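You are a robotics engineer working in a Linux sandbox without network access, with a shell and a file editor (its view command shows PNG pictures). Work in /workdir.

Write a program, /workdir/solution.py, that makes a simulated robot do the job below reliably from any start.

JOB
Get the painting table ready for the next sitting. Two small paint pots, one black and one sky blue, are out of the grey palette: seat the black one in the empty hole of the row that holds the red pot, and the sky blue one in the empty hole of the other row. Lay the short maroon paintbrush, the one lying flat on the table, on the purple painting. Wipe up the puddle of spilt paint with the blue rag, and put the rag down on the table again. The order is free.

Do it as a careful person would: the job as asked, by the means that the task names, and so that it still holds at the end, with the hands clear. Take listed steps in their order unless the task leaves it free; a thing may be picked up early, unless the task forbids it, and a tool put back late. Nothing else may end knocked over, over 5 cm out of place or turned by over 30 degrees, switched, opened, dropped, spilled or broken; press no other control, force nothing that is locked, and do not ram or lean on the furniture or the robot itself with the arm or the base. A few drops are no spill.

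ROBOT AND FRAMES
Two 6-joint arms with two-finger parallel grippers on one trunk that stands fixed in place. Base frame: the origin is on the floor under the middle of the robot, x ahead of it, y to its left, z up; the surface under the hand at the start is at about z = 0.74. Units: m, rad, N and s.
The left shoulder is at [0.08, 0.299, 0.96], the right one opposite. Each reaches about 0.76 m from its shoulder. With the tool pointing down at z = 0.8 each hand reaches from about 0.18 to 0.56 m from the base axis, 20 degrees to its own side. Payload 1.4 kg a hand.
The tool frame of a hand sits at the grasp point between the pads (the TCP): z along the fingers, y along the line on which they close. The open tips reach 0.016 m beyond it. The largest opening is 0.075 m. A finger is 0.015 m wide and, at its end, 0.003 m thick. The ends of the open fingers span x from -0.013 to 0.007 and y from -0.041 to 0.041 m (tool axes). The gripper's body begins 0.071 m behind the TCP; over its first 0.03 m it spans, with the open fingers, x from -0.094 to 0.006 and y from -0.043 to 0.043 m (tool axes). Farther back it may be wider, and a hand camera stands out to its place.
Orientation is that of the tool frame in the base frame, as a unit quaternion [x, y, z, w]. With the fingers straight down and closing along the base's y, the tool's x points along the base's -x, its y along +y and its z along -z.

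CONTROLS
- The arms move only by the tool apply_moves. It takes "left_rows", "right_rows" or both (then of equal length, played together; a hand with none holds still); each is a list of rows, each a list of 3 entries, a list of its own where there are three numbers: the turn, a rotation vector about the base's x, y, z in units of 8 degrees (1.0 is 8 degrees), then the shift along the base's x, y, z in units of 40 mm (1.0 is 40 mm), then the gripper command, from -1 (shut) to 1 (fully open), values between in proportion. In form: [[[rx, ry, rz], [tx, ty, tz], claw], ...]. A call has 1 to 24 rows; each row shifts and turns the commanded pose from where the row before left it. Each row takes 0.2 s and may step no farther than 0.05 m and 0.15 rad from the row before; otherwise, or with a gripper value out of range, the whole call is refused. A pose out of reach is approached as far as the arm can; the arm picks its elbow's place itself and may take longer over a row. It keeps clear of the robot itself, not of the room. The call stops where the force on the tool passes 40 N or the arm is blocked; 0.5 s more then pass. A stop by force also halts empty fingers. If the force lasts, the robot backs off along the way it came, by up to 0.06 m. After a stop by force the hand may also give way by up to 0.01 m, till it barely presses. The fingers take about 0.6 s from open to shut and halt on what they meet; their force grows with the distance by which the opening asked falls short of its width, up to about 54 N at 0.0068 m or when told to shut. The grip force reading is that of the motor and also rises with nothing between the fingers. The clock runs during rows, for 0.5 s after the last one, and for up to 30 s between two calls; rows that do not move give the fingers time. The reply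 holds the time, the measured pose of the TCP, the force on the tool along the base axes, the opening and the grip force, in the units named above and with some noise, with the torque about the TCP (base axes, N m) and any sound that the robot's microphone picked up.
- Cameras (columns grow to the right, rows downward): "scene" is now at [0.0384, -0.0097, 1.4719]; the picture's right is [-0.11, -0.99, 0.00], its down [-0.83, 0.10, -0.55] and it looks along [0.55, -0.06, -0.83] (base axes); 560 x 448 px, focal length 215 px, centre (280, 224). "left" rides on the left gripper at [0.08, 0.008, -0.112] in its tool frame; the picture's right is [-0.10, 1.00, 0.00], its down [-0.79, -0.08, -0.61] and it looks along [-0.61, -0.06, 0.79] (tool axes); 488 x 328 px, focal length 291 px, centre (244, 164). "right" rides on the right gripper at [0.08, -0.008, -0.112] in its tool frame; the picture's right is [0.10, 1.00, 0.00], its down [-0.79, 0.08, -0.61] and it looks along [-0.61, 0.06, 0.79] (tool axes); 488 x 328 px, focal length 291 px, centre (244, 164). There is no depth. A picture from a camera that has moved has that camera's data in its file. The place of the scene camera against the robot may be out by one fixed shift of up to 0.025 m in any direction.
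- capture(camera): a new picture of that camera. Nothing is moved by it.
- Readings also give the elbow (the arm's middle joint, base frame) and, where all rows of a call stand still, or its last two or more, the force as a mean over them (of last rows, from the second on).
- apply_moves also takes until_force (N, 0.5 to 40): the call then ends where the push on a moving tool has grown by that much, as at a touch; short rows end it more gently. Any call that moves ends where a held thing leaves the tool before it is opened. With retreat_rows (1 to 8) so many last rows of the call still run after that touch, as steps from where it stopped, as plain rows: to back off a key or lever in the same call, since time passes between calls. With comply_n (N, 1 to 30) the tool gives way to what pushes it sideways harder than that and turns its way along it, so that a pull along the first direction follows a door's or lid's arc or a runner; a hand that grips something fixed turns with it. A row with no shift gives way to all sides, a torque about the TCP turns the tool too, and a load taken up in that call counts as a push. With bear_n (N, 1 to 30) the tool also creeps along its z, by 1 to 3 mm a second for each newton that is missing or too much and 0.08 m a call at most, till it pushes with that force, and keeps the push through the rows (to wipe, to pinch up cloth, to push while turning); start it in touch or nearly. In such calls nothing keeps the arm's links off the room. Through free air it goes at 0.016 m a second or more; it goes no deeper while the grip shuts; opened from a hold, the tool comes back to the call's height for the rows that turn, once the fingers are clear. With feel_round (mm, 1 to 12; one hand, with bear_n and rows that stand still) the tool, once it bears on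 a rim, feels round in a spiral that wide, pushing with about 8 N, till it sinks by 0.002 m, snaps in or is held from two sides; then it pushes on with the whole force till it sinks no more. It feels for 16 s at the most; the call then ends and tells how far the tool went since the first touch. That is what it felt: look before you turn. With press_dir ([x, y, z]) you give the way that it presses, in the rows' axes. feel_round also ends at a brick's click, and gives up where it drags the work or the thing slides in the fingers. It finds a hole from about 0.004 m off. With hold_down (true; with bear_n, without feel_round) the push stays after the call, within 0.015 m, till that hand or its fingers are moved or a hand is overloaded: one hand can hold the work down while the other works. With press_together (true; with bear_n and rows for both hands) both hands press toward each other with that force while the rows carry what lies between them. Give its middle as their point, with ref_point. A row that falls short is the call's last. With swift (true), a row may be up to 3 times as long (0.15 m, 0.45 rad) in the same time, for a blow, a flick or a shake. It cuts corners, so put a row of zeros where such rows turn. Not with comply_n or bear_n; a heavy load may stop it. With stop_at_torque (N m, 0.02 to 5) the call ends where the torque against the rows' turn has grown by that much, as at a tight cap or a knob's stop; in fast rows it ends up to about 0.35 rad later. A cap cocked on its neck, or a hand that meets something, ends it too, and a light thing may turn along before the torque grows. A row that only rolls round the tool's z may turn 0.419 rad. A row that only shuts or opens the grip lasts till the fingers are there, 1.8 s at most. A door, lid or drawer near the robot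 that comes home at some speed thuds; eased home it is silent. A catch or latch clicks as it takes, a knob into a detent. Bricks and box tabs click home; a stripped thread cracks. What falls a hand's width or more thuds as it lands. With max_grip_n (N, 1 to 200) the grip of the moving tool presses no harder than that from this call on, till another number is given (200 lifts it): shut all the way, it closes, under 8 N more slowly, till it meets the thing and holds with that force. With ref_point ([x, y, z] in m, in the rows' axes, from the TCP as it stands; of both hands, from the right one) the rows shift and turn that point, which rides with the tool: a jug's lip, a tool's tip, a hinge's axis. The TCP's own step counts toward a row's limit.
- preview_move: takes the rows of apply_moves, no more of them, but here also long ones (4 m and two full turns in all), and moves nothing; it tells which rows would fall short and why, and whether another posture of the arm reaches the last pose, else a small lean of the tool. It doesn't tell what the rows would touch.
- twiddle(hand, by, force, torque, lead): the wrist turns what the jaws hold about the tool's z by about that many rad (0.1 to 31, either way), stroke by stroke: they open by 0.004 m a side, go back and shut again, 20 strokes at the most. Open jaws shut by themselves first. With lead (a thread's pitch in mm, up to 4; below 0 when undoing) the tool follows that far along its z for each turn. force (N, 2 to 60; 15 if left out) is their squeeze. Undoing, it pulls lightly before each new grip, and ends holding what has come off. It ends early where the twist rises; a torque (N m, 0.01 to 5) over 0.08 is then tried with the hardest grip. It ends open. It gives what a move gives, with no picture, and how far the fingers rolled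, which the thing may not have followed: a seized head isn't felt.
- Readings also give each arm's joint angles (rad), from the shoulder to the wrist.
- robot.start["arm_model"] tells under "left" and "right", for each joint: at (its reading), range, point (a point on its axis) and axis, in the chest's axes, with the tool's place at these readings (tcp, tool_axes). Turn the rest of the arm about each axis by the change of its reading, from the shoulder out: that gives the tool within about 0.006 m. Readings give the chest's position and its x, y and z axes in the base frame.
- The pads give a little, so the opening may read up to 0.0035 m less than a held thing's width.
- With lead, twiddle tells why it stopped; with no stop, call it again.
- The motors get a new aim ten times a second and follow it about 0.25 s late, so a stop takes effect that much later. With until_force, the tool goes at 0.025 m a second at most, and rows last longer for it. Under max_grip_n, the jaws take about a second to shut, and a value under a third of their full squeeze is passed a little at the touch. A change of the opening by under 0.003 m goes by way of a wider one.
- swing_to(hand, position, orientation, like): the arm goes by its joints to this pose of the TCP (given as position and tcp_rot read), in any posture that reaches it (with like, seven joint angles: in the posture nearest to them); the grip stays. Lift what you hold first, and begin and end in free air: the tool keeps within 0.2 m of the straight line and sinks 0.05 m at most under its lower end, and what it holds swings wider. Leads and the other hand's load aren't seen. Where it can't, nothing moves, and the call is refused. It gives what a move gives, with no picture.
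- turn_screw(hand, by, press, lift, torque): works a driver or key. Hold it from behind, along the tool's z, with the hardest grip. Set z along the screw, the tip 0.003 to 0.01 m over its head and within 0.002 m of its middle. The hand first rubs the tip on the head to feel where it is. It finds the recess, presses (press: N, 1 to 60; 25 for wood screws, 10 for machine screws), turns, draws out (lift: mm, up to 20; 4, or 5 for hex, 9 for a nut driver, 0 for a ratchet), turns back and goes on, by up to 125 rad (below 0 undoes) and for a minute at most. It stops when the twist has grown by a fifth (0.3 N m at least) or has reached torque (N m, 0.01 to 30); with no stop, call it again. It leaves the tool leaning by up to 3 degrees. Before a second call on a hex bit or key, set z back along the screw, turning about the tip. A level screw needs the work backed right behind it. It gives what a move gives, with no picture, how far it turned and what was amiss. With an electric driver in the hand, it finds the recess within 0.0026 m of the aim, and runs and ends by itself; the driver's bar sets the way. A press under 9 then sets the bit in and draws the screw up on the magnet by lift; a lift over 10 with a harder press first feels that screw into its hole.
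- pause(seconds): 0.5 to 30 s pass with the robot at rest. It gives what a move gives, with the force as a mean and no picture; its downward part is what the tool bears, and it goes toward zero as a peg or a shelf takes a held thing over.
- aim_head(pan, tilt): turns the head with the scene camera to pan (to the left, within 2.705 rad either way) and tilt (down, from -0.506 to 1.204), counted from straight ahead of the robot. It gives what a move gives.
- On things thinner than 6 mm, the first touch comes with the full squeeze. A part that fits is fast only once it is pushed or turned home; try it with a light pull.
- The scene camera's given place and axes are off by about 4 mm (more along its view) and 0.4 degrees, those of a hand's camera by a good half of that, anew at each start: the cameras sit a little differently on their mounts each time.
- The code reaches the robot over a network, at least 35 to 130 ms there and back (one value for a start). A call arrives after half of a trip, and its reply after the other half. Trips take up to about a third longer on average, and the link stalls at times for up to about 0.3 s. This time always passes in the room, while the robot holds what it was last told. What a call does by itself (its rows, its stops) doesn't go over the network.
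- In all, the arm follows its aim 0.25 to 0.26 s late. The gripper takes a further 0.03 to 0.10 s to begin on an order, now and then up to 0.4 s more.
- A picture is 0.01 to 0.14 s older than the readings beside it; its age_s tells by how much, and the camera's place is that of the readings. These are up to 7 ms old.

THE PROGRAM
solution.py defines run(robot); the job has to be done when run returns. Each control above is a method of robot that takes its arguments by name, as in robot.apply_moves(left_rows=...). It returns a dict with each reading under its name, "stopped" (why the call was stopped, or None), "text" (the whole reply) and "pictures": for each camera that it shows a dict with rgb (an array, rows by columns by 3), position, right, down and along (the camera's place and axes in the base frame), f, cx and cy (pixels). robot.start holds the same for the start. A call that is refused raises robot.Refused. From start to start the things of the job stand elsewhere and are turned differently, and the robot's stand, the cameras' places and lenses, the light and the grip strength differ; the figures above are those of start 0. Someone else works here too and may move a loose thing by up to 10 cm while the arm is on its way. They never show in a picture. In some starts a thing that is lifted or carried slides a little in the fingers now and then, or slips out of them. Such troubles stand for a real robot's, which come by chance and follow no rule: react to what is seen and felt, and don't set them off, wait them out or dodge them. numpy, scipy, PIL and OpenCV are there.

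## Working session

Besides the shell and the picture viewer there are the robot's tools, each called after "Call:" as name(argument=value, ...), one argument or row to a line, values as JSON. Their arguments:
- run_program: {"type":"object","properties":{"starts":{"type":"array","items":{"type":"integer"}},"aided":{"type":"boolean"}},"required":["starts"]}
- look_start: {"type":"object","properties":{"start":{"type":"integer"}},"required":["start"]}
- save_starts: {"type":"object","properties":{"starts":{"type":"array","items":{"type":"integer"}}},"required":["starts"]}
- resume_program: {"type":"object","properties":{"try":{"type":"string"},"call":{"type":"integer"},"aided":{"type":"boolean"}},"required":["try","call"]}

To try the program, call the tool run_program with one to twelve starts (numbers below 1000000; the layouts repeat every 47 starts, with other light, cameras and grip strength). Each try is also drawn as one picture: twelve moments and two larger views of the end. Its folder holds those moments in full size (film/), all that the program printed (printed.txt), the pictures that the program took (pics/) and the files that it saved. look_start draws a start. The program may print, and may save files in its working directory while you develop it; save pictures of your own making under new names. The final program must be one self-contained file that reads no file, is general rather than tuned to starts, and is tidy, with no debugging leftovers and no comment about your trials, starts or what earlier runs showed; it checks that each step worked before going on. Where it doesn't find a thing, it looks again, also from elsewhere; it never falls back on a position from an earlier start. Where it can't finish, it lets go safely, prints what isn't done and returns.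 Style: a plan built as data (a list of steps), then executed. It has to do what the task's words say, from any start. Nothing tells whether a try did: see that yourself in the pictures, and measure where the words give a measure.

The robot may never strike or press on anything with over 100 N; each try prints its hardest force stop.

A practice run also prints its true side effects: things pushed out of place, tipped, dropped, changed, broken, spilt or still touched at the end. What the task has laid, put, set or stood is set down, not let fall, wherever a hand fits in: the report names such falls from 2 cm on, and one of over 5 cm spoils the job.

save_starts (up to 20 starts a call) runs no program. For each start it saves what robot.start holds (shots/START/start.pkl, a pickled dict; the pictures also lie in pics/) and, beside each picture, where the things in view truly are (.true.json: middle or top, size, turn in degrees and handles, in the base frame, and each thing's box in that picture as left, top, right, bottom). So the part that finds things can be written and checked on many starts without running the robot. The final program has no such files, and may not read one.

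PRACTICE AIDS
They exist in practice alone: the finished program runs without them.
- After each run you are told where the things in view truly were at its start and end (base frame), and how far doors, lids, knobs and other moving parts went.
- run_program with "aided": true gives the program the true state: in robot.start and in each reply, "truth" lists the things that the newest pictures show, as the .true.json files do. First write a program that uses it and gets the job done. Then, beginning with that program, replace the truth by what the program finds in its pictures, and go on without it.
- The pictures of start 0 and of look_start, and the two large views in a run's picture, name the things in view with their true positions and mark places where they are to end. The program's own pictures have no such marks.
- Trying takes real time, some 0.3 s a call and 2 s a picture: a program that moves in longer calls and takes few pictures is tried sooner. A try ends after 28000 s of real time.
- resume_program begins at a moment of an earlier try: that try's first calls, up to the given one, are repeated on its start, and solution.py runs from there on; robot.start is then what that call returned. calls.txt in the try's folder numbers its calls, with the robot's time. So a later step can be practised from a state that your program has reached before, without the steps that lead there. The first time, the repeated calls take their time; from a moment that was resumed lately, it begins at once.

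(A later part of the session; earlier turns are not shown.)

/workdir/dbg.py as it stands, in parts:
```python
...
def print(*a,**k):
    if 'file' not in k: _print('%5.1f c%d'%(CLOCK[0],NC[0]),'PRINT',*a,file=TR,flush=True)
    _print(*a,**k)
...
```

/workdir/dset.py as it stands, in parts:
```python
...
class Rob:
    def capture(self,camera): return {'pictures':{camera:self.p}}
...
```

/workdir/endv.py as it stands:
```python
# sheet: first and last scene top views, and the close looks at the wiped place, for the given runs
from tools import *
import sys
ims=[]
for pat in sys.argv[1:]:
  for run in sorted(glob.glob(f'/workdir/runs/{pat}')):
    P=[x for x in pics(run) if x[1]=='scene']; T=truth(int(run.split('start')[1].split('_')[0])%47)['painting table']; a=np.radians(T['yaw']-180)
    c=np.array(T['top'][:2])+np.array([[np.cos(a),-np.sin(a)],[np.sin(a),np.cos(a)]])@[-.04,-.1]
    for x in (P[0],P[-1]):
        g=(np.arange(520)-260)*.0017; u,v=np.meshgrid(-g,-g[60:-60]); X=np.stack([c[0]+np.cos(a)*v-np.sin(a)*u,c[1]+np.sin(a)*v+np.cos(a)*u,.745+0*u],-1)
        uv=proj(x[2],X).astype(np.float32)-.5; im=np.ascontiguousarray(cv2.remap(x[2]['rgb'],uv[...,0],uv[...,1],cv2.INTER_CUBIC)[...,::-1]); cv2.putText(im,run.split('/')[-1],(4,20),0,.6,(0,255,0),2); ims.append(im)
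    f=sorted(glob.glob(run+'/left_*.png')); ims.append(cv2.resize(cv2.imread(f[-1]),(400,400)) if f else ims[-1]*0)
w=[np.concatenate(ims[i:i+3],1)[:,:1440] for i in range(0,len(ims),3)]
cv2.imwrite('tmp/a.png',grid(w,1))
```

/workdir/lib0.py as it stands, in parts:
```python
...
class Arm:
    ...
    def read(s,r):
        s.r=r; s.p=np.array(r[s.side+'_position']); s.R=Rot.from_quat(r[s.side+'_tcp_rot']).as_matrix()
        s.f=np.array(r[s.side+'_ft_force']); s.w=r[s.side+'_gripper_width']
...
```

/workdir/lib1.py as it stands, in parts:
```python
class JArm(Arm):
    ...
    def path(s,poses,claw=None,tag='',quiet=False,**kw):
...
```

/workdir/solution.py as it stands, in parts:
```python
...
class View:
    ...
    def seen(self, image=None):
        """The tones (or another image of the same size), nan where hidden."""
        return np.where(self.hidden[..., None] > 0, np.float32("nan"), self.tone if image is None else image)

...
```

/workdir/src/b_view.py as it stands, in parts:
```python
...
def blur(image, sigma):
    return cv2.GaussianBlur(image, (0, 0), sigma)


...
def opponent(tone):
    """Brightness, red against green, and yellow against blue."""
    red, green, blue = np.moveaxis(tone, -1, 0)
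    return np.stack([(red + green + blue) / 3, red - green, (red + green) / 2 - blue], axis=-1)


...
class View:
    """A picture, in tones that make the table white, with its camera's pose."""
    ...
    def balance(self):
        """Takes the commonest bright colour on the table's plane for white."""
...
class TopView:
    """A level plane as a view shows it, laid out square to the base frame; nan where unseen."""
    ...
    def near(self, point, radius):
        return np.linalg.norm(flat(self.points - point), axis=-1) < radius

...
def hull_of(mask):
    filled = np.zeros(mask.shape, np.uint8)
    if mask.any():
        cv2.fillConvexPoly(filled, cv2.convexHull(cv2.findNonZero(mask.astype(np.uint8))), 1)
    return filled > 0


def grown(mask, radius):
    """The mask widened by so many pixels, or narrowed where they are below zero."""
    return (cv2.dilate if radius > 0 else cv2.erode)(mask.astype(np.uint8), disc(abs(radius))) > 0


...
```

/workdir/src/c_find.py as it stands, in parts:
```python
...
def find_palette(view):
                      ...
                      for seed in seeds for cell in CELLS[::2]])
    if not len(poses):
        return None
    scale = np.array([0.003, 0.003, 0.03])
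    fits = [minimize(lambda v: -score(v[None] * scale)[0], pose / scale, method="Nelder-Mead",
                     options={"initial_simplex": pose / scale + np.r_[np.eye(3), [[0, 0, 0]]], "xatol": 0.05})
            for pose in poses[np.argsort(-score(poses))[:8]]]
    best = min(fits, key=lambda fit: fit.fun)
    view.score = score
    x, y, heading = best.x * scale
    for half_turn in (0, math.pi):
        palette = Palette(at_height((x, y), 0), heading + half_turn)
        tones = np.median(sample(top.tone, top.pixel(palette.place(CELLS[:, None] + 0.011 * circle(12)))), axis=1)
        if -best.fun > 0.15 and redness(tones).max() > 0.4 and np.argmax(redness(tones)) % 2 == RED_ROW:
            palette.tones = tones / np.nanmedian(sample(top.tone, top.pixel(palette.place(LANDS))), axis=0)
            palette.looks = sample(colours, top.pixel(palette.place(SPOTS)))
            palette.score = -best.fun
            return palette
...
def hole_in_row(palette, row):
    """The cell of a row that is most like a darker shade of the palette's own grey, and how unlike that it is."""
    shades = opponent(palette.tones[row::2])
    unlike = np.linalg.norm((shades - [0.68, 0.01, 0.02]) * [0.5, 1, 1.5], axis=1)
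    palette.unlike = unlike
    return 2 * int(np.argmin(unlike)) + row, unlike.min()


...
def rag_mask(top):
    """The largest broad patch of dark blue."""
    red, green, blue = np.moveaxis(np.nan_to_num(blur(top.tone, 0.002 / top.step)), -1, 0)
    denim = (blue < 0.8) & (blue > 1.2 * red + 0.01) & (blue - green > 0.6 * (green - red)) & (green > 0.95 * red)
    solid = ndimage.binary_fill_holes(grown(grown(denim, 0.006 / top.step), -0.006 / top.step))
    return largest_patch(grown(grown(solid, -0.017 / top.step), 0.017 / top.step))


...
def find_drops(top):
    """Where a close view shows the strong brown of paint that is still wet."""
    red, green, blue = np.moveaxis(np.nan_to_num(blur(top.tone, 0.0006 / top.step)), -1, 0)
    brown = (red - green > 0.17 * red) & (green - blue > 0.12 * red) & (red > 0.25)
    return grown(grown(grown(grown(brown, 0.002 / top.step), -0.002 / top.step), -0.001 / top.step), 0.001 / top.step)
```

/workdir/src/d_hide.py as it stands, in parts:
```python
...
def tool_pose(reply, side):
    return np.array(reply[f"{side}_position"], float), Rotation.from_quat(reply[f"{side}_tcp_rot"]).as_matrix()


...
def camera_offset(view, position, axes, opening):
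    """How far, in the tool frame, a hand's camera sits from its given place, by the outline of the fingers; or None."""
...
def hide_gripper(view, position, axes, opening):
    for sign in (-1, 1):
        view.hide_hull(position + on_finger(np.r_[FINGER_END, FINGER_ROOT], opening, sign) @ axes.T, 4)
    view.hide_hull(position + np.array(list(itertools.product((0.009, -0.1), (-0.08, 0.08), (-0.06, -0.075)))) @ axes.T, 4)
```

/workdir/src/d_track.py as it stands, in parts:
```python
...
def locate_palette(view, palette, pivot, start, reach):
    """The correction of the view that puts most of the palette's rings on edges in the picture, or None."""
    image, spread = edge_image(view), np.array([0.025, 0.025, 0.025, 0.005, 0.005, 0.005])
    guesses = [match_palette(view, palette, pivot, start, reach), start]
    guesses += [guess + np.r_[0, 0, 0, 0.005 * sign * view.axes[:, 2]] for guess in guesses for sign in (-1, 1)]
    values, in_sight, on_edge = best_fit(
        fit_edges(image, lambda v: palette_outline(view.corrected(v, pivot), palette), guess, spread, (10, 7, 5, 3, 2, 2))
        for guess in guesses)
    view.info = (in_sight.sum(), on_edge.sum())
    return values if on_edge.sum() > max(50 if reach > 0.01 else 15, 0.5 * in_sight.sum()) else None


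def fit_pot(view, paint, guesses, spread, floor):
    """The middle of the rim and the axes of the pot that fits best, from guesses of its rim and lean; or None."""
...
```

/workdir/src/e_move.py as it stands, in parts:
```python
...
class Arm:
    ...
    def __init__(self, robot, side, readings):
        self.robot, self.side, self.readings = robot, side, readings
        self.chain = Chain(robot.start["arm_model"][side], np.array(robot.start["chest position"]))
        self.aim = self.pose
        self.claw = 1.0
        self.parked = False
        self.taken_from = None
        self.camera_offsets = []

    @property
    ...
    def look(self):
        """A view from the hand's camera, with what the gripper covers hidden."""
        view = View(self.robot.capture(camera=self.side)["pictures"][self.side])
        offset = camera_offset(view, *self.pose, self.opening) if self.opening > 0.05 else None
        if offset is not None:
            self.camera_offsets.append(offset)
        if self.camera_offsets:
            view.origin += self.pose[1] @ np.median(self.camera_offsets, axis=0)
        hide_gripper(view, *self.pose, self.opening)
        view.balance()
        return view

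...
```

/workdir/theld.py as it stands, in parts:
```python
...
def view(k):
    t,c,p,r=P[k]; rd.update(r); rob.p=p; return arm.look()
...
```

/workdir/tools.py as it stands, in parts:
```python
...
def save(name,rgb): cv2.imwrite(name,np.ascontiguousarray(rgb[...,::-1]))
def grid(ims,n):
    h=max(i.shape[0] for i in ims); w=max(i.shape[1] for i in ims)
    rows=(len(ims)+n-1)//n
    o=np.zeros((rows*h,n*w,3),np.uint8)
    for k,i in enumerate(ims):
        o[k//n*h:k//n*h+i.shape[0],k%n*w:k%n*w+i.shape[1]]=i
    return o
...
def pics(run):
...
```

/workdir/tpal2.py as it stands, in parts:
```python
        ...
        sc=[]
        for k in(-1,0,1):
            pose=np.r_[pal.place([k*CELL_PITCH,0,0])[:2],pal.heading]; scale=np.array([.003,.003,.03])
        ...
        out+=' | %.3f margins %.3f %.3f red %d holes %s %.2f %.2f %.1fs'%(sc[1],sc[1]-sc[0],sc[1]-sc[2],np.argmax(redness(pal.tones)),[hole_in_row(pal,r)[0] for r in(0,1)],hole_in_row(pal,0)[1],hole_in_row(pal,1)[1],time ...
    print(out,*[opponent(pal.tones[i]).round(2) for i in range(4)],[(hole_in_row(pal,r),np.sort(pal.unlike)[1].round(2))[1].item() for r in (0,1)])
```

```bash
cd /workdir && python - <<'E'
p='src/c_find.py'; s=open(p).read()
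s=s.replace('''    unlike = np.linalg.norm((shades - [0.68, 0.01, 0.02]) * [0.5, 1, 1.5], axis=1)
''','''    unlike = np.linalg.norm((shades - shades.clip([0.38, 0, 0], [0.72, 0.02, 0.03])) * [1, 1, 1.5], axis=1)
''').replace("    view.score = score\n","")
open(p,'w').write(s)
s=open('tpal2.py').read()
s=s.replace("for k in(-1,0,1):","sc=[0,0,0]\n        for k in():").replace("*[opponent(pal.tones[i]).round(2) for i in range(4)],","").replace("P[:1]","P[:1]+P[-1:]*(len(P)>2)")
open('tpal3.py','w').write(s)
E
python tpal3.py | sed 's/| 0.000 margins 0.000 0.000//g; s/ red 5 holes//g'; python - <<'E'
import cv2,numpy as np
ims=[cv2.imread(f'/workdir/runs/017_start142/ov_{k:03d}.jpg') for k in (5,6,7,21)]
print(ims[0].shape)
ims=[cv2.resize(i[130:400,380:680],None,fx=1.5,fy=1.5,interpolation=cv2.INTER_CUBIC) for i in ims]
ims=[(255*(i/255.)**.6).astype(np.uint8) for i in ims]
cv2.imwrite('/workdir/tmp/a.png',np.hstack(ims))
E
```

```text
007_start1  [0, 1] 0.01 0.00 1.0s [0.17, 0.17]
007_start10  [0, 1] 0.00 0.00 1.1s [0.19, 0.18]
007_start11  [0, 1] 0.00 0.01 1.0s [0.19, 0.16]
007_start12  [0, 1] 0.00 0.00 1.0s [0.15, 0.14]
007_start18  [0, 1] 0.00 0.00 1.0s [0.18, 0.15]
007_start19  [0, 1] 0.03 0.06 1.0s [0.18, 0.13]
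007_start3  [0, 1] 0.00 0.00 1.0s [0.18, 0.14]
007_start32  [0, 1] 0.00 0.00 1.0s [0.18, 0.13]
007_start44  [0, 1] 0.00 0.00 1.0s [0.18, 0.13]
007_start45  [0, 1] 0.01 0.01 1.2s [0.22, 0.21]
007_start54  [0, 1] 0.00 0.00 1.1s [0.19, 0.16]
007_start9  [0, 1] 0.00 0.01 1.0s [0.18, 0.14]
008_start0  [0, 1] 0.03 0.00 1.2s [0.18, 0.15]
008_start4  [0, 1] 0.00 0.00 1.1s [0.17, 0.16]
010_start0  [0, 1] 0.00 0.02 1.1s  [0, 1] 0.01 0.01 1.1s [0.17, 0.14]
011_start0  [0, 1] 0.00 0.00 1.2s  [0, 1] 0.00 0.00 1.1s [0.17, 0.14]
011_start4  [0, 1] 0.00 0.00 1.2s  [0, 1] 0.00 0.06 1.1s [0.18, 0.16]
012_start2  [0, 1] 0.00 0.00 1.0s  [2, 1] 0.19 0.13 1.0s [0.24, 0.16]
014_start1  [0, 1] 0.00 0.01 1.0s  [0, 1] 0.00 0.01 1.1s [0.14, 0.13]
014_start12  [0, 1] 0.00 0.00 1.0s  [2, 1] 0.18 0.14 1.0s [0.25, 0.16]
017_start106  [0, 1] 0.00 0.00 1.0s  [2, 1] 0.18 0.11 0.9s [0.27, 0.16]
017_start142  [0, 1] 0.00 0.00 1.0s  [2, 1] 0.17 0.02 1.1s [0.32, 0.13]
(656, 976, 3)
```

View /workdir/tmp/a.png

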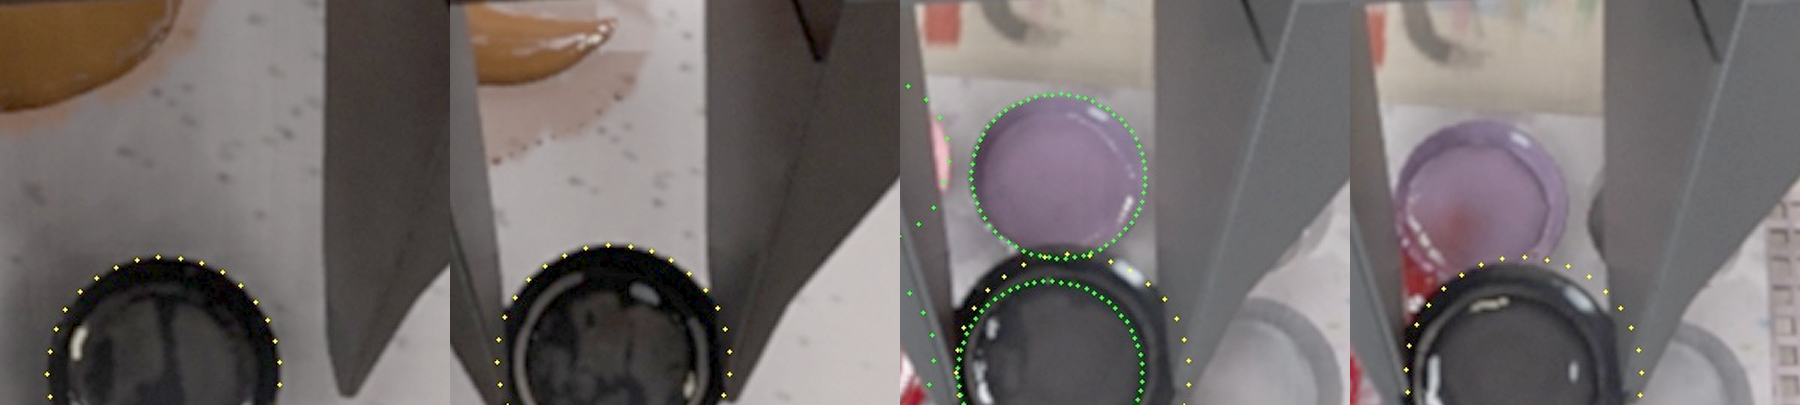

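```bash
cd /workdir && cat > tmount.py <<'E'
for f in 'a_geom b_view c_find d_hide d_track e_move f_plan g_job'.split(): exec(open(f'src/{f}.py').read())
from tools import *
import sys
np.set_printoptions(suppress=True,precision=2,linewidth=200)
R0=None
for k,(t,c,p,r) in enumerate(pics(sys.argv[1])):
    if c=='scene' or k>int(sys.argv[2]): continue
    pos,R=tool_pose(r,c); v=View(p); M=R.T@v.axes
    if R0 is None: R0=M
    print(k,c,(v.origin-pos)@R*1e3,np.degrees(Rotation.from_matrix(M@R0.T).as_rotvec()),p.get('age_s'),r[c+'_gripper_width'])
print(p.keys(), [k for k in r if 'pic' in k or 'text' in k], r['text'][:600])
E
python tmount.py runs/017_start142 22; cat src/d_hide.py; sed -n 75,165p src/a_geom.py
```

```text
1 left [  79.96    6.49 -111.93] [0. 0. 0.] 0.131 0.0751
3 left [  80.21    6.24 -111.79] [-0.01 -0.06  0.04] 0.128 0.0583
4 left [  79.84    6.59 -112.11] [ 0.08  0.09 -0.02] 0.133 0.0583
5 left [  80.22    6.66 -111.95] [ 0.08 -0.02 -0.05] 0.125 0.0583
6 left [  80.13    6.61 -111.75] [ 0.11 -0.03 -0.04] 0.135 0.0349
7 left [  78.3     7.54 -112.7 ] [-0.07  0.07 -0.08] 0.12 0.0348
8 left [  78.31    7.79 -112.59] [-0.09  0.05 -0.03] 0.124 0.0348
9 left [  78.72    7.43 -112.71] [-0.03 -0.   -0.11] 0.104 0.0348
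10 left [  78.46    7.27 -112.71] [-0.07  0.08 -0.02] 0.126 0.0348
11 left [  77.96    7.35 -112.51] [-0.05  0.16 -0.01] 0.112 0.0348
12 left [  78.5     7.56 -113.02] [-0.08  0.1  -0.04] 0.112 0.0348
13 left [  78.29    7.76 -112.75] [ 0.03  0.08 -0.06] 0.13 0.0348
14 left [  78.51    7.75 -112.5 ] [-0.    0.06 -0.04] 0.109 0.0577
15 left [  78.52    7.65 -112.5 ] [ 0.01  0.06 -0.04] 0.132 0.0577
16 left [  78.46    7.49 -112.49] [-0.06  0.01 -0.13] 0.104 0.0498
17 left [  78.56    7.79 -112.53] [ 0.02  0.05 -0.06] 0.11 0.0498
18 left [  78.36    7.58 -112.3 ] [ 0.06  0.06 -0.03] 0.122 0.0498
19 left [  78.36    7.58 -112.3 ] [ 0.07  0.06 -0.02] 0.121 0.0498
20 left [  78.36    7.58 -112.3 ] [ 0.07  0.06 -0.02] 0.129 0.0498
21 left [  78.15    7.77 -112.67] [-0.02  0.07 -0.05] 0.132 0.0344
22 left [  78.15    7.77 -112.67] [-0.02  0.07 -0.05] 0.111 0.0344
dict_keys(['position', 'right', 'down', 'along', 'f', 'cx', 'cy', 'age_s', 'rgb']) ['text', 'pictures'] taken


def scene_view(picture, shift, arms):
    """The scene camera's picture, from its place so shifted, with what the robot itself covers hidden."""
    view = View(picture)
    view.origin += shift
    view.hide_hull(list(itertools.product(*zip(PLATE_LOW, PLATE_HIGH))), 1)
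    ball = unit(np.array(list(itertools.product((-1, 0, 1), repeat=3))))
    for arm in arms:
        position, axes = arm.pose
        (shoulder, elbow, wrist, centre, _), _ = arm.chain.links(arm.chain.joints(position, axes))
        palm = position + axes @ [-0.044, 0, -0.09]
        for a, b, radius in ((shoulder, elbow, 0.05), (elbow, wrist, 0.055), (wrist, centre, 0.06), (centre, palm, 0.06),
                             (palm, position, 0.055), (palm, position + axes @ HAND_CAMERA, 0.025)):
            view.hide_hull(np.r_[a + radius * ball, b + radius * ball], 2)
    view.balance()
    return view


def tool_pose(reply, side):
    return np.array(reply[f"{side}_position"], float), Rotation.from_quat(reply[f"{side}_tcp_rot"]).as_matrix()


def on_finger(points, opening, sign):
    """Points of one finger in the tool frame; they are given from its inner face outward."""
    return (points + [0, opening / 2, 0]) * [1, sign, 1]


def camera_offset(view, position, axes, opening):
    """How far, in the tool frame, a hand's camera sits from its given place, by the outline of the fingers; or None."""
    def outline(offset):
        pixels, normals = [], []
        for sign in (-1, 1):
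            corners = view.project(position + (on_finger(FINGER_END, opening, sign) - offset) @ axes.T)
            for a, b, count in zip(corners, corners[1:], (10, 6, 3, 12)):
                pixels.append(np.linspace(a, b, 2 * count + 1)[1::2])
                normals.append(np.tile(unit(b - a)[::-1] * [sign, -sign], (count, 1)))
        return np.concatenate(pixels), np.concatenate(normals)

    darkness = blur(view.rgb.mean(axis=-1), 0.6) / -170
    offset, _, on_edge = fit_edges(darkness, outline, np.zeros(3), np.full(3, 0.004), (14, 10, 6, 4, 2, 2))
    return offset if on_edge.mean() > 0.8 else None


def hide_gripper(view, position, axes, opening):
    for sign in (-1, 1):
        view.hide_hull(position + on_finger(np.r_[FINGER_END, FINGER_ROOT], opening, sign) @ axes.T, 4)
    view.hide_hull(position + np.array(list(itertools.product((0.009, -0.1), (-0.08, 0.08), (-0.06, -0.075)))) @ axes.T, 4)


def length(vector):
    return float(np.linalg.norm(vector))


def unit(vectors):
    return vectors / (np.linalg.norm(vectors, axis=-1, keepdims=True) + 1e-12)


def circle(count):
    angles = np.arange(count) * 2 * math.pi / count
    return np.stack([np.cos(angles), np.sin(angles), np.zeros(count)], axis=1)


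def tool_axes(heading, tilt=0.0, lean=0.0):
    """Fingers down, tilted forward along the heading and leaning to its left."""
    return about("z", heading) @ about("x", lean) @ about("y", math.pi - tilt)


class Chain:
    """Kinematics of one arm. Joints: heading, shoulder, elbow, wrist pitch, wrist swing, roll."""

    LOW = np.array([-2.5, -1.4, 0.35, -1.2, -1.4, -1.95])
    HIGH = np.array([2.5, 1.95, 2.7, 1.74, 1.4, 1.95])

    def __init__(self, model, chest):
        points, axes = np.array(model["point"]) + chest, np.array(model["axis"])
        centre = points[5] + axes[5] * ((points[4] - points[5]) @ axes[5])
        self.base = np.array([points[0, 0], points[0, 1], points[1, 2]])
        self.offset = length(flat(points[1] - points[0]))
        self.upper, self.fore = length(points[3] - points[1]), length(points[4] - points[3])
        self.neck = length(centre - points[4])
        self.hand = np.array(model["tool_axes"]) @ (np.array(model["tcp"]) + chest - centre)

    def links(self, joints):
        """Shoulder, elbow, wrist, wrist centre and TCP, and the tool's axes."""
        out, slopes = towards(joints[0]), np.cumsum(joints[1:4])
        points = [self.base + self.offset * out]
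        for size, slope in zip((self.upper, self.fore, self.neck), slopes):
            points.append(points[-1] + size * (math.sin(slope) * out + math.cos(slope) * UP))
        axes = about("z", joints[0]) @ about("y", slopes[2]) @ about("x", joints[4]) @ about("z", joints[5])
        return points + [points[-1] + axes @ self.hand], axes

    def pose(self, joints):
        points, axes = self.links(joints)
        return points[-1], axes

    def joints(self, positions, axes):
        """Joint angles for the tool at one or many positions; the elbow is straight where they are too far."""
        x, y, z = np.moveaxis(positions - axes @ self.hand - self.base, -1, 0)
        heading = np.arctan2(y, x)
        c, s = np.cos(heading), np.sin(heading)
        slope = np.arctan2(c * axes[0, 2] + s * axes[1, 2], axes[2, 2]) % (2 * math.pi)
        across = [c * axes[1, k] - s * axes[0, k] for k in range(3)]
        swing, roll = -np.arcsin(np.clip(across[2], -1, 1)), np.arctan2(across[0], across[1])
        out, up = np.hypot(x, y) - self.offset - self.neck * np.sin(slope), z - self.neck * np.cos(slope)
        bend = (out ** 2 + up ** 2 - self.upper ** 2 - self.fore ** 2) / (2 * self.upper * self.fore)
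        elbow = np.arccos(np.clip(bend, -1, 1))
        shoulder = np.arctan2(out, up) - np.arctan2(self.fore * np.sin(elbow), self.upper + self.fore * np.cos(elbow))
        return np.stack([heading, shoulder, elbow, slope - shoulder - elbow, swing, roll], axis=-1)

    def reaches(self, positions, axes, spare=0.0):
        """Whether the joints allow the pose, with some rad to spare, and the hand is clear of plate and table."""
        joints = self.joints(positions, axes)
        body = np.asarray(positions)[..., None, :] + HAND_BODY @ axes.T
        by_plate = (np.where([False, True, False], abs(body), body) < PLATE_HIGH + 0.008 + 0.12 * spare).all(axis=-1)
        touching = by_plate | (body[..., 2] < TABLE_Z + 0.014 + 0.1 * min(spare, 0.1))
        return ((joints > self.LOW + spare) & (joints < self.HIGH - spare)).all(axis=-1) & ~touching.any(axis=-1)

    def above(self, position):
        """A place well over a position; it is drawn in a little where the arm would be stretched."""
        out = flat(position - self.base)
        return at_height(position - unit(out) * 0.35 * max(length(out) - 0.42, 0), 0.15)

    def can_work_at(self, position, axes, spare):
        return self.reaches(np.array([position, position + 0.04 * UP, self.above(position)]), axes, spare).all()

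    def level_path(self, start, end):
        """The poses between two, on an arc about the arm's base, with heading, tilt and lean changing evenly."""
        def numbers(position, axes):
            heading, lean, tilt = Rotation.from_matrix(axes @ about("y", -math.pi)).as_euler("ZXY")
            out = flat(position - self.base)
            return np.array([length(out), heading_of(out), position[2], wrapped(heading - heading_of(out)), -tilt, lean])

        def pose_at(share):
            radius, bearing, z, heading, tilt, lean = first + share * (last - first)
            return flat(self.base) + radius * towards(bearing) + z * UP, tool_axes(bearing + heading, tilt, lean)

        first, last = numbers(*start), numbers(*end)
        return pose_at
```

```bash
cd /workdir && python - <<'E'
p='src/e_move.py'; s=open(p).read()
old=s[s.index('        view = View(self.robot.capture(camera=self.side)'):s.index('        view.balance()\n        return view')]
new='''        view, (position, axes) = View(self.robot.capture(camera=self.side)["pictures"][self.side]), self.pose
        if self.camera_axes is None:
            self.camera_axes = axes.T @ view.axes
        view.axes = axes @ self.camera_axes
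        offset = camera_offset(view, position, axes, self.opening) if self.opening > 0.05 else None
        if offset is not None:
            self.camera_places.append((view.origin - position) @ axes + offset)
        if self.camera_places:
            view.origin = position + axes @ np.median(self.camera_places, axis=0)
        hide_gripper(view, position, axes, self.opening)
'''
s=s.replace(old,new).replace("        self.camera_offsets = []\n","        self.camera_axes, self.camera_places = None, []\n")
s=s.replace('"""A view from the hand\'s camera, with what the gripper covers hidden."""','"""A view from the hand\'s camera, placed by how it sees the fingers, with what the gripper covers hidden."""')
open(p,'w').write(s)
E
grep -n "\.info\|\.score\|\.painted\|\.unlike" src/*.py | cut -c1-150
cat runs/01[2-7]*/trace.txt | grep " palette \[" | awk '{n=$(NF-1);e=$NF; printf "%d ", int(100*e/n)}' | tr ' ' '\n' | sort -n | uniq -c | tr '\n' ';' | tr -s ' '; echo; cut -c1-170 runs/017_start106/trace.txt
```

```text
src/c_find.py:123:            palette.score = -best.fun
src/c_find.py:132:    palette.unlike = unlike
src/c_find.py:169:    top.score = best[0]
src/c_find.py:215:    top.score = best[0]
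src/c_find.py:216:    top.painted = painted
src/d_track.py:51:    view.info = (in_sight.sum(), on_edge.sum())
src/d_track.py:61:    view.info = (in_sight.sum(), on_edge.sum())
src/d_track.py:83:    view.info = (top.score, line)
src/g_job.py:173:        view.info = (in_sight.sum(), on_edge.sum())
src/g_job.py:404:    arm.info = (close.tone[close.seen].min(axis=-1) > 0.5).sum(), close.seen.sum()
src/g_job.py:423:    arm.info = (top, drops, zone)
 1 53; 1 57; 3 71; 1 72; 2 73; 2 74; 2 75; 3 76; 6 77; 3 78; 6 79; 2 80; 4 81; 7 82; 2 83; 3 84; 6 85; 6 86; 4 87; 2 88; 5 90; 4 91; 3 92; 2 93;
 21.6 c10    camoff None
 21.6 c10  p1 palette [0.0 -2.3 -1.0][2.7 4.2 6.4] 329 301
 21.6 c10 shift [-6.4 -4.1 3.3]
 31.5 c16 PLAN pot [503.0 7.0 753.5] [643.4 -58.6 765.5] 1.57 right h0.61 t0.84 l0.00 h-0.11 t0.84 l0.00
 44.5 c20  p3 pot [506.4 7.1 744.9][2.0 0.3] 104 84 guess [503.0 7.0 753.5]
 47.9 c23 settle [496.0 -0.0 767.5] err [1.2 1.0 0.8] lag [-0.8 -0.5 3.4]
 47.9 c24  p4 pot [507.3 7.7 746.6][1.6 0.6] 104 89 guess [506.4 7.1 744.9]
 50.1 c26 settle [502.9 4.7 752.7] err [0.9 1.0 0.1] lag [-1.4 -0.5 2.8]
 50.1 c27  p5 pot [506.5 6.0 747.3][1.8 0.5] 104 87 guess [507.3 7.7 746.6]
 53.2 c28 grip right 0.000 -> 0.0347 17.0 [504.5 5.9 753.8]
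 54.2 c30    held [3.2 0.0 5.9] [-44.0 -0.6 -36.7] 59 47 tcp [501.7 4.4 781.7]
 57.1 c32    held [3.2 0.0 5.9] [-44.0 -0.6 -36.7] 59 35 tcp [643.3 -56.6 803.5]
 57.1 c32  p7 palette [0.2 -2.1 -0.1][1.5 1.4 6.0] 342 291
 61.2 c34 settle [639.2 -60.1 777.7] err [-0.1 0.0 0.0] lag [1.9 2.3 9.2]
 61.2 c35    held [3.7 0.0 6.1] [-45.1 -0.6 -35.4] 61 45 tcp [639.1 -60.1 777.7]
 61.2 c35  p8 palette [0.2 -2.0 -0.2][1.7 1.2 6.5] 346 281
 63.4 c36 settle [639.6 -60.1 773.8] err [-0.5 -0.5 -0.3] lag [1.4 1.8 8.9]
 63.4 c37    held [4.3 0.0 6.7] [-45.3 -0.6 -35.1] 60 43 tcp [639.1 -60.6 773.5]
 63.4 c37  p9 palette [0.2 -2.0 -0.4][1.7 0.9 7.7] 335 280
 65.4 c38 touch [639.7 -59.8 768.7] err [-1.1 -1.2 -0.3] lag [0.6 1.0 6.8] f 2.4
 65.4 c39    held [3.6 0.0 6.2] [-45.3 -0.6 -35.1] 60 51 tcp [638.6 -61.0 768.4]
 65.4 c39  p10 palette [0.2 -2.0 -0.2][1.5 1.3 6.4] 296 243
 68.1 c40 grip right 0.045 -> 0.0447 0.1 [638.9 -61.4 768.3]
 70.1 c43  p11 palette [0.2 -1.9 -0.5][2.7 -1.2 5.4] 323 266
 70.1 c43  p11 pot [641.2 -58.7 757.2][-3.5 0.5] 104 67 guess [643.4 -58.6 758.5]
 81.1 c49 PLAN pot [407.0 -77.0 753.5] [611.9 -91.4 765.5] 1.32 right h0.57 t0.56 l0.00 h-0.04 t0.56 l0.00
 93.0 c53  p13 pot [405.0 -74.8 748.1][2.2 0.7] 104 87 guess [407.0 -77.0 753.5]
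 95.6 c55 settle [397.9 -79.4 772.7] err [0.6 -0.1 0.5] lag [2.0 -0.1 5.0]
 95.6 c56  p14 pot [407.4 -72.4 747.8][1.0 -0.3] 104 89 guess [405.0 -74.8 748.1]
 97.7 c58 settle [404.5 -74.3 755.1] err [2.4 1.5 1.6] lag [1.4 -0.6 4.6]
 97.7 c59  p15 pot [407.2 -72.5 748.5][1.6 -0.2] 104 89 guess [407.4 -72.4 747.8]
100.9 c60 grip right 0.000 -> 0.0356 15.9 [406.2 -72.9 754.4]
101.9 c62    held [1.9 0.0 5.3] [-32.7 -1.0 -47.0] 59 58 tcp [402.9 -75.0 784.7]
105.4 c64    held [2.0 0.0 5.0] [-32.3 -1.0 -47.3] 59 50 tcp [610.8 -89.5 800.7]
105.4 c64  p17 palette [0.5 -2.3 0.0][1.6 -2.1 4.8] 272 234
110.8 c66 settle [609.1 -89.7 778.0] err [1.2 -0.1 1.2] lag [2.1 2.1 9.3]
110.8 c67    held [2.4 0.0 4.8] [-32.6 -1.0 -47.1] 60 53 tcp [610.3 -89.8 779.2]
110.8 c67  p18 palette [0.6 -2.4 -0.0][2.0 -2.5 4.6] 212 184
113.8 c68 settle [609.1 -89.4 774.2] err [0.5 -0.5 0.2] lag [2.7 1.6 9.6]
113.8 c69    held [2.3 0.0 4.5] [-32.9 -1.0 -46.9] 58 55 tcp [609.6 -89.9 774.4]
113.8 c69  p19 palette [0.6 -2.3 -0.1][2.2 -2.7 4.4] 194 155
117.3 c71 touch [609.0 -89.2 769.4] err [-0.5 -0.6 -2.0] lag [1.6 1.1 8.6] f 2.7
117.3 c72    held [2.3 0.0 4.6] [-32.7 -1.0 -47.1] 57 46 tcp [608.5 -89.8 767.4]
117.3 c72  p20 palette [0.5 -2.5 -0.2][2.6 -3.3 4.5] 158 126
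121.6 c73 grip right 0.045 -> 0.0455 0.1 [608.7 -89.4 767.6]
123.6 c76  p21 palette [0.7 -2.2 -0.1][2.2 -4.8 4.4] 176 153
123.6 c76  p21 pot [610.3 -91.5 758.1][-2.3 -1.1] 104 79 guess [611.9 -91.4 758.5]
134.9 c81 laid? False [537.0 -67.4 744.5] h0.62 L200 0.45 [-67.7 -264.3]
134.9 c82 PLAN brush [537.0 -67.4 744.5] h0.62 L200 on [396.8 -405.8 744.0] h0.80 L349 ('right', np.float64(0.62), 0.25, 0.0, 0.0)
152.8 c86  p23 brush [535.2 -64.9 744.5] h0.64 L200 0.43 [582.9 -29.4 744.5] h0.64 L189
154.4 c88  p24 brush [535.0 -64.6 744.5] h0.64 L200 0.45 [578.4 -32.3 744.5] h0.64 L195
159.9 c94 touch [533.5 -65.6 755.4] err [0.7 0.1 -0.1] lag [5.2 -0.1 14.8] f 4.4
163.6 c96 grip right 0.000 -> 0.0062 46.7 [530.7 -65.6 755.3]
172.2 c100 settle [395.3 -406.7 767.4] err [1.3 -0.9 6.9] lag [2.1 -1.4 4.5]
178.0 c107 touch [395.3 -406.7 759.4] err [0.1 -0.3 -1.2] lag [2.9 -2.4 9.4] f 6.1
180.3 c109 grip right 0.022 -> 0.0221 0.1 [397.9 -408.5 759.1]
188.6 c115 laid? True [420.6 -404.2 744.5] h0.55 L200 0.45 [93.7 60.5]
188.6 c115 PLAN pinch left 0.92 [696.2 73.7 757.0] h-0.31 t0.85 l0.00
188.6 c115 PLAN wipe 0.40 h-0.33 t0.50 l0.00 1648 [559.9 130.8 744.5]
188.6 c115 PLAN wipe 1.25 h0.71 t0.80 l0.00 1648 [559.9 130.8 744.5]
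204.5 c120 settle [696.2 73.7 769.0] err [1.9 -0.7 6.2] lag [-0.4 -1.8 8.0]
214.4 c132 touch [696.2 73.7 757.0] err [3.3 -0.9 -9.9] lag [5.9 -1.9 15.9] f 3.9
220.4 c133 grip left 0.000 -> 0.0068 23.4 [701.2 72.0 747.6]
220.4 c133 rag light 2 366
220.4 c133 PLAN wipe 0.40 h-0.33 t0.50 l0.00 1648 [559.9 130.8 744.5]
235.8 c144 touch [559.4 130.8 757.0] err [3.5 -1.2 -2.7] lag [7.7 -4.1 15.3] f 3.8
268.8 c151 stroke 108 [537.9 79.0 748.6] err [2.2 1.0 6.9] w 0.0068 f 2.5
273.9 c154 settle [699.6 72.8 755.1] err [-0.3 0.1 5.3] lag [0.1 -2.0 9.4]
278.9 c160 touch [699.6 72.8 747.1] err [3.5 -1.3 1.6] lag [4.2 -3.1 15.7] f 3.0
281.5 c162 grip left 0.052 -> 0.0515 0.1 [702.8 72.1 747.8]
286.4 c166  p27 paint left 0
293.7 c170 laid? True [420.6 -404.2 744.5] h0.55 L200 0.45 [93.7 60.5]
293.7 c170 laid? True [420.6 -404.2 744.5] h0.55 L200 0.45 [93.7 60.5]
293.7 c170 PRINT The painting table is ready.
```

```bash
cd /workdir && python - <<'E'
import re,glob
p='src/d_track.py'; s=open(p).read()
s=s.replace("0.5 * in_sight.sum()) else None\n\n\ndef fit_pot","0.63 * in_sight.sum()) else None\n\n\ndef fit_pot")
open(p,'w').write(s)
p='src/g_job.py'; s=open(p).read()
s=s.replace('''    arm.info = (close.tone[close.seen].min(axis=-1) > 0.5).sum(), close.seen.sum()
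    if (close.tone[close.seen].min(axis=-1) > 0.5).sum() > 0.35 * close.seen.sum():
''','''    light = close.tone[close.seen].min(axis=-1) > 0.5
    arm.info = light.sum(), len(light)
    if light.sum() > 0.35 * len(light):
''')
open(p,'w').write(s)
for p in glob.glob('src/*.py'):
    s=open(p).read()
    s=re.sub(r'(?m)^( +\w+\.(info|score|painted|unlike) = [^#\n]*)$',r'\1  # dbg',s)
    open(p,'w').write(s)
E
cat > mk.sh <<'E'
#!/bin/sh
cd /workdir
if [ $# = 0 ]; then cat src/*.py | grep -v '# dbg$' > solution.py; else cat src/*.py "$@" > solution.py; fi
python -m py_compile solution.py
E
grep -c "# dbg" src/*.py | tr '\n' ' '; grep -n "0.63" src/d_track.py | cut -c1-140; grep -n "camera_axes" src/e_move.py | wc -l; sed -n 141,260p src/c_find.py; python endv.py '017*'
```

```text
src/a_geom.py:0 src/b_view.py:0 src/c_find.py:5 src/d_hide.py:0 src/d_track.py:3 src/e_move.py:0 src/f_plan.py:0 src/g_job.py:3 src/z_run.py:0 52:    return values if on_edge.sum() > max(50 if reach > 0.01 else 15, 0.63 * in_sight.sum()) else None
4
    def around(source, radius, spoke):
        shift = np.float32([[1, 0, -radius * spoke[0] / top.step], [0, 1, -radius * spoke[1] / top.step]])
        return cv2.warpAffine(source, shift, (columns, rows))

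    rim = np.array([np.maximum.reduce([around(image, r, s) for r in (0.012, 0.0145, 0.017)]) for s in circle(16)])
    ground = np.array([around(image, 0.027, s) for s in circle(16)])
    return np.sort(rim - ground, axis=0)[3:12].mean(axis=0) + 0.3 * (rim - ground).mean(axis=0)


def find_pot(top, paint, allowed):
    """How well the likeliest place shows a pot of that colour, and the middle of its rim."""
    response = blur(ring_response(top, paint.likeness(top.tone)), 0.0015 / top.step)
    score, row, column = peak(response * (allowed & top.seen))
    return score, top.place(np.array([column, row]) + 0.5)


def find_brush(top, allowed, least, headings=np.arange(0, math.pi, 0.03)):
    """A thin line that is darker by at least so much than the ground on both sides; its size is what shows of it."""
    light = np.where(allowed, blur(top.tone.mean(axis=-1), 0.0012 / top.step), np.float32("nan"))
    side, run = round(0.009 / top.step), round(0.6 * BRUSH_LENGTH / top.step)
    best = (0,)
    for heading in headings:
        image, place = top.turned(light, heading)
        ground = np.minimum(np.roll(image, side, axis=0), np.roll(image, -side, axis=0))
        ridge = np.nan_to_num(((ground - image) / np.maximum(ground, 0.5)).clip(-0.1, 0.45) * (ground > 0.4))
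        score, row, column = peak(cv2.blur(ridge, (run, 1)))
        if score > best[0]:
            best = (score, heading, place(row, column))
    top.score = best[0]  # dbg
    if best[0] < least:
        return None
    heading, middle = best[1:]
    along = np.arange(-0.17, 0.17, top.step)
    across = np.arange(-0.012, 0.0121, 0.001)
    for _ in range(2):
        axes = about("z", heading)
        strip = sample(light, top.pixel(middle + along[:, None, None] * axes[:, 0] + across[:, None] * axes[:, 1]))
        ground = np.minimum(strip[:, :3].mean(axis=1), strip[:, -3:].mean(axis=1))[:, None]
        dark = np.nan_to_num((ground - strip) / np.maximum(ground, 0.5))[:, 5:-5]
        on = largest_patch(ndimage.binary_closing(dark.max(axis=1) > 0.13, np.ones(round(0.025 / top.step))))
        weights = (dark[on] - 0.08).clip(0, 0.25)
        if on.sum() * top.step < 0.06:
            return None
        offsets = weights @ across[5:-5] / (weights.sum(axis=1) + 1e-6)
        centre = (along[on][0] + along[on][-1]) / 2
        slope, offset = np.polyfit(along[on] - centre, offsets, 1, w=weights.max(axis=1))
        middle, heading = middle + axes @ [centre, offset, 0], heading + slope
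    return Bar(middle, heading, (on.sum() * top.step, BRUSH_THICKNESS))


def whole_brush(top, part):
    """The brush of which a part shows; the rest is where that part runs out of sight."""
    missing = max(BRUSH_LENGTH - part.size[0], 0)
    beyond = Bar(part.middle, part.heading, (part.size[0] + 2 * min(missing + 0.01, 0.06), 0)).ends()
    hidden = np.isnan(sample(top.tone, top.pixel(beyond))[:, 0]).astype(float)
    shift = (hidden[1] - hidden[0]) * missing / 2
    return Bar(part.middle + shift * towards(part.heading), part.heading, (BRUSH_LENGTH, BRUSH_THICKNESS))


def find_painting(top):
    """The rectangle of the painting's size that holds most of what is purple or patterned."""
    colours = np.nan_to_num(opponent(top.tone))
    red, green, blue = np.moveaxis(top.tone, -1, 0)
    purple = blur((np.minimum(red, blue) - green) / (green + 0.1), 1.0)
    pattern = blur(np.linalg.norm(colours - blur(colours, 2.0), axis=-1), 1.5)
    painted = np.maximum(purple / 0.05, pattern / 0.05 - 0.3).clip(0, 1) * (blur(colours[..., 0], 2.0) > 0.6)
    evidence = np.where(top.table, painted - 0.45, -0.45).astype(np.float32) * top.seen
    box = tuple(round(s / top.step) for s in PAINTING_SIZE)
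    best = (0,)
    for heading in np.arange(0, math.pi, 0.025):
        image, place = top.turned(evidence, heading)
        score, row, column = peak(cv2.blur(np.nan_to_num(image), box))
        if score > best[0]:
            best = (score, heading, place(row, column))
    top.score = best[0]  # dbg
    top.painted = painted  # dbg
    return Bar(best[2], best[1], PAINTING_SIZE) if best[0] > 0.12 else None


def rag_mask(top):
    """The largest broad patch of dark blue."""
    red, green, blue = np.moveaxis(np.nan_to_num(blur(top.tone, 0.002 / top.step)), -1, 0)
    denim = (blue < 0.8) & (blue > 1.2 * red + 0.01) & (blue - green > 0.6 * (green - red)) & (green > 0.95 * red)
    solid = ndimage.binary_fill_holes(grown(grown(denim, 0.006 / top.step), -0.006 / top.step))
    return largest_patch(grown(grown(solid, -0.017 / top.step), 0.017 / top.step))


def warmth(top):
    """How much browner than the table nearby each place is."""
    red, green, blue = np.moveaxis(blur(top.tone, 0.002 / top.step), -1, 0)
    tints = np.stack([red - green, green - blue], axis=-1) / (red[..., None] + 0.05)
    bare = (np.nan_to_num(abs(tints).max(axis=-1), nan=1) < 0.04).astype(np.float32)[..., None]
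    usual = blur(np.nan_to_num(tints) * bare, 0.08 / top.step) / (blur(bare, 0.08 / top.step)[..., None] + 1e-3)
    return np.nan_to_num((tints - usual).min(axis=-1) * (red > 0.4))


def find_puddle(top, allowed):
    """The places within the largest outline of brown paint; where it mirrors a lamp, little else shows its colour."""
    warm, tone = warmth(top), np.nan_to_num(top.tone)
    grooves = cv2.morphologyEx(tone[..., 2], cv2.MORPH_BLACKHAT, disc(0.006 / top.step))
    wet = ((warm > 0.015) | ((grooves > 0.08) & (warm > 0.003))) & allowed
    wet = ndimage.binary_fill_holes(grown(grown(wet, 0.004 / top.step), -0.004 / top.step))
    labels, count = ndimage.label(grown(grown(wet, -0.013 / top.step), 0.013 / top.step))
    patches = [patch for patch in (labels == i + 1 for i in range(count))
               if np.percentile(warm[grown(patch, 2)], 97) > 0.04 and np.percentile(tone[patch, 0], 10) > 0.45
               and is_table(tone[grown(patch, 8) & ~grown(patch, 3)]).mean() > 0.5]
    best = max(patches, key=np.sum, default=None)
    return None if best is None else top.points[best]


def find_drops(top):
    """Where a close view shows the strong brown of paint that is still wet."""
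    red, green, blue = np.moveaxis(np.nan_to_num(blur(top.tone, 0.0006 / top.step)), -1, 0)
    brown = (red - green > 0.17 * red) & (green - blue > 0.12 * red) & (red > 0.25)
    return grown(grown(grown(grown(brown, 0.002 / top.step), -0.002 / top.step), -0.001 / top.step), 0.001 / top.step)
```

View /workdir/tmp/a.png

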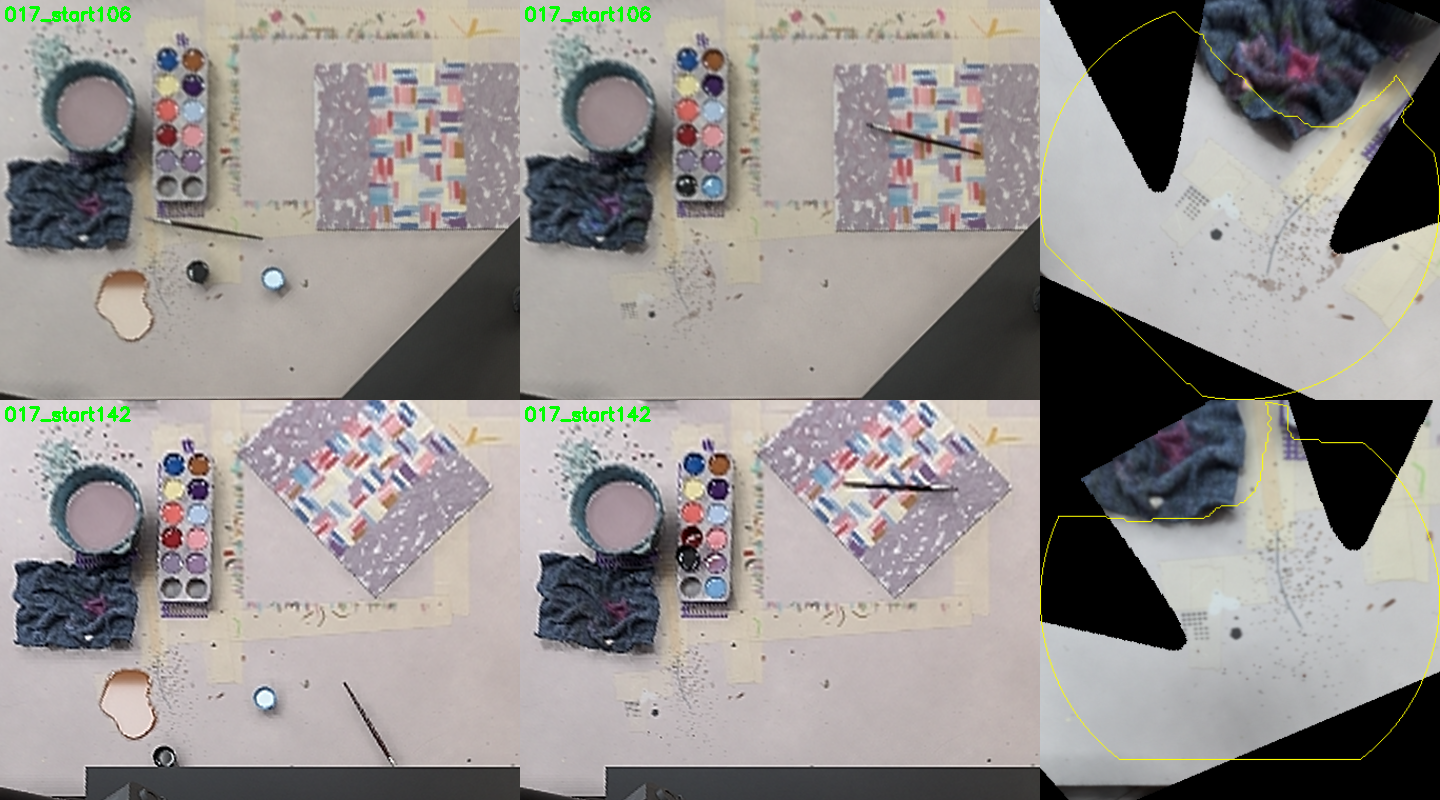

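```bash
cd /workdir && ls runs/*/left_*.png && cat > tsmear.py <<'E'
for f in 'a_geom b_view c_find d_hide d_track e_move f_plan g_job'.split(): exec(open(f'src/{f}.py').read())
from tools import *
import sys
ims=[]
for fn in sorted(glob.glob('runs/*/left_*.png')):
    run=os.path.dirname(fn); k=int(fn[-7:-4]); t,c,p,r=pics(run)[k]
    line=[l for l in open(run+'/trace.txt') if 'PLAN wipe' in l][0]; mid=np.array(line.split('[')[-1].strip(']\n').split(),float)/1e3
    v=View(p); hide_gripper(v,*tool_pose(r,c),r[c+'_gripper_width']); v.balance()
    top=TopView(v,mid,.19,.001)
    d=find_drops(top)&top.near(mid,.19)&~grown(hull_of(rag_mask(top)),3)
    red,green,blue=np.moveaxis(np.nan_to_num(blur(top.tone,.0008/top.step)),-1,0)
    a,b=(red-green)/(red+.01),(green-blue)/(red+.01)
    im=(np.nan_to_num(top.tone)*200).clip(0,255).astype(np.uint8).copy()
    cv2.drawContours(im,cv2.findContours(d.astype(np.uint8),cv2.RETR_LIST,1)[0],-1,(0,255,0),1)
    cv2.putText(im,'%s %d'%(fn[5:],d.sum()),(2,12),0,.4,(255,0,0),1)
    f=(np.stack([a/.15,(a>.05)*(a>.8*b)*.7*(b>.01),b/.15],-1)*255).clip(0,255).astype(np.uint8)
    ims.append(np.vstack([im,f]))
save('tmp/a.png',grid(ims,5))
E
python tsmear.py
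```

```text
runs/012_start2/left_026.png
runs/013_start2/left_002.png
runs/014_start1/left_043.png
runs/016_start12/left_042.png
runs/016_start12/left_045.png
runs/017_start106/left_027.png
runs/017_start142/left_066.png
```

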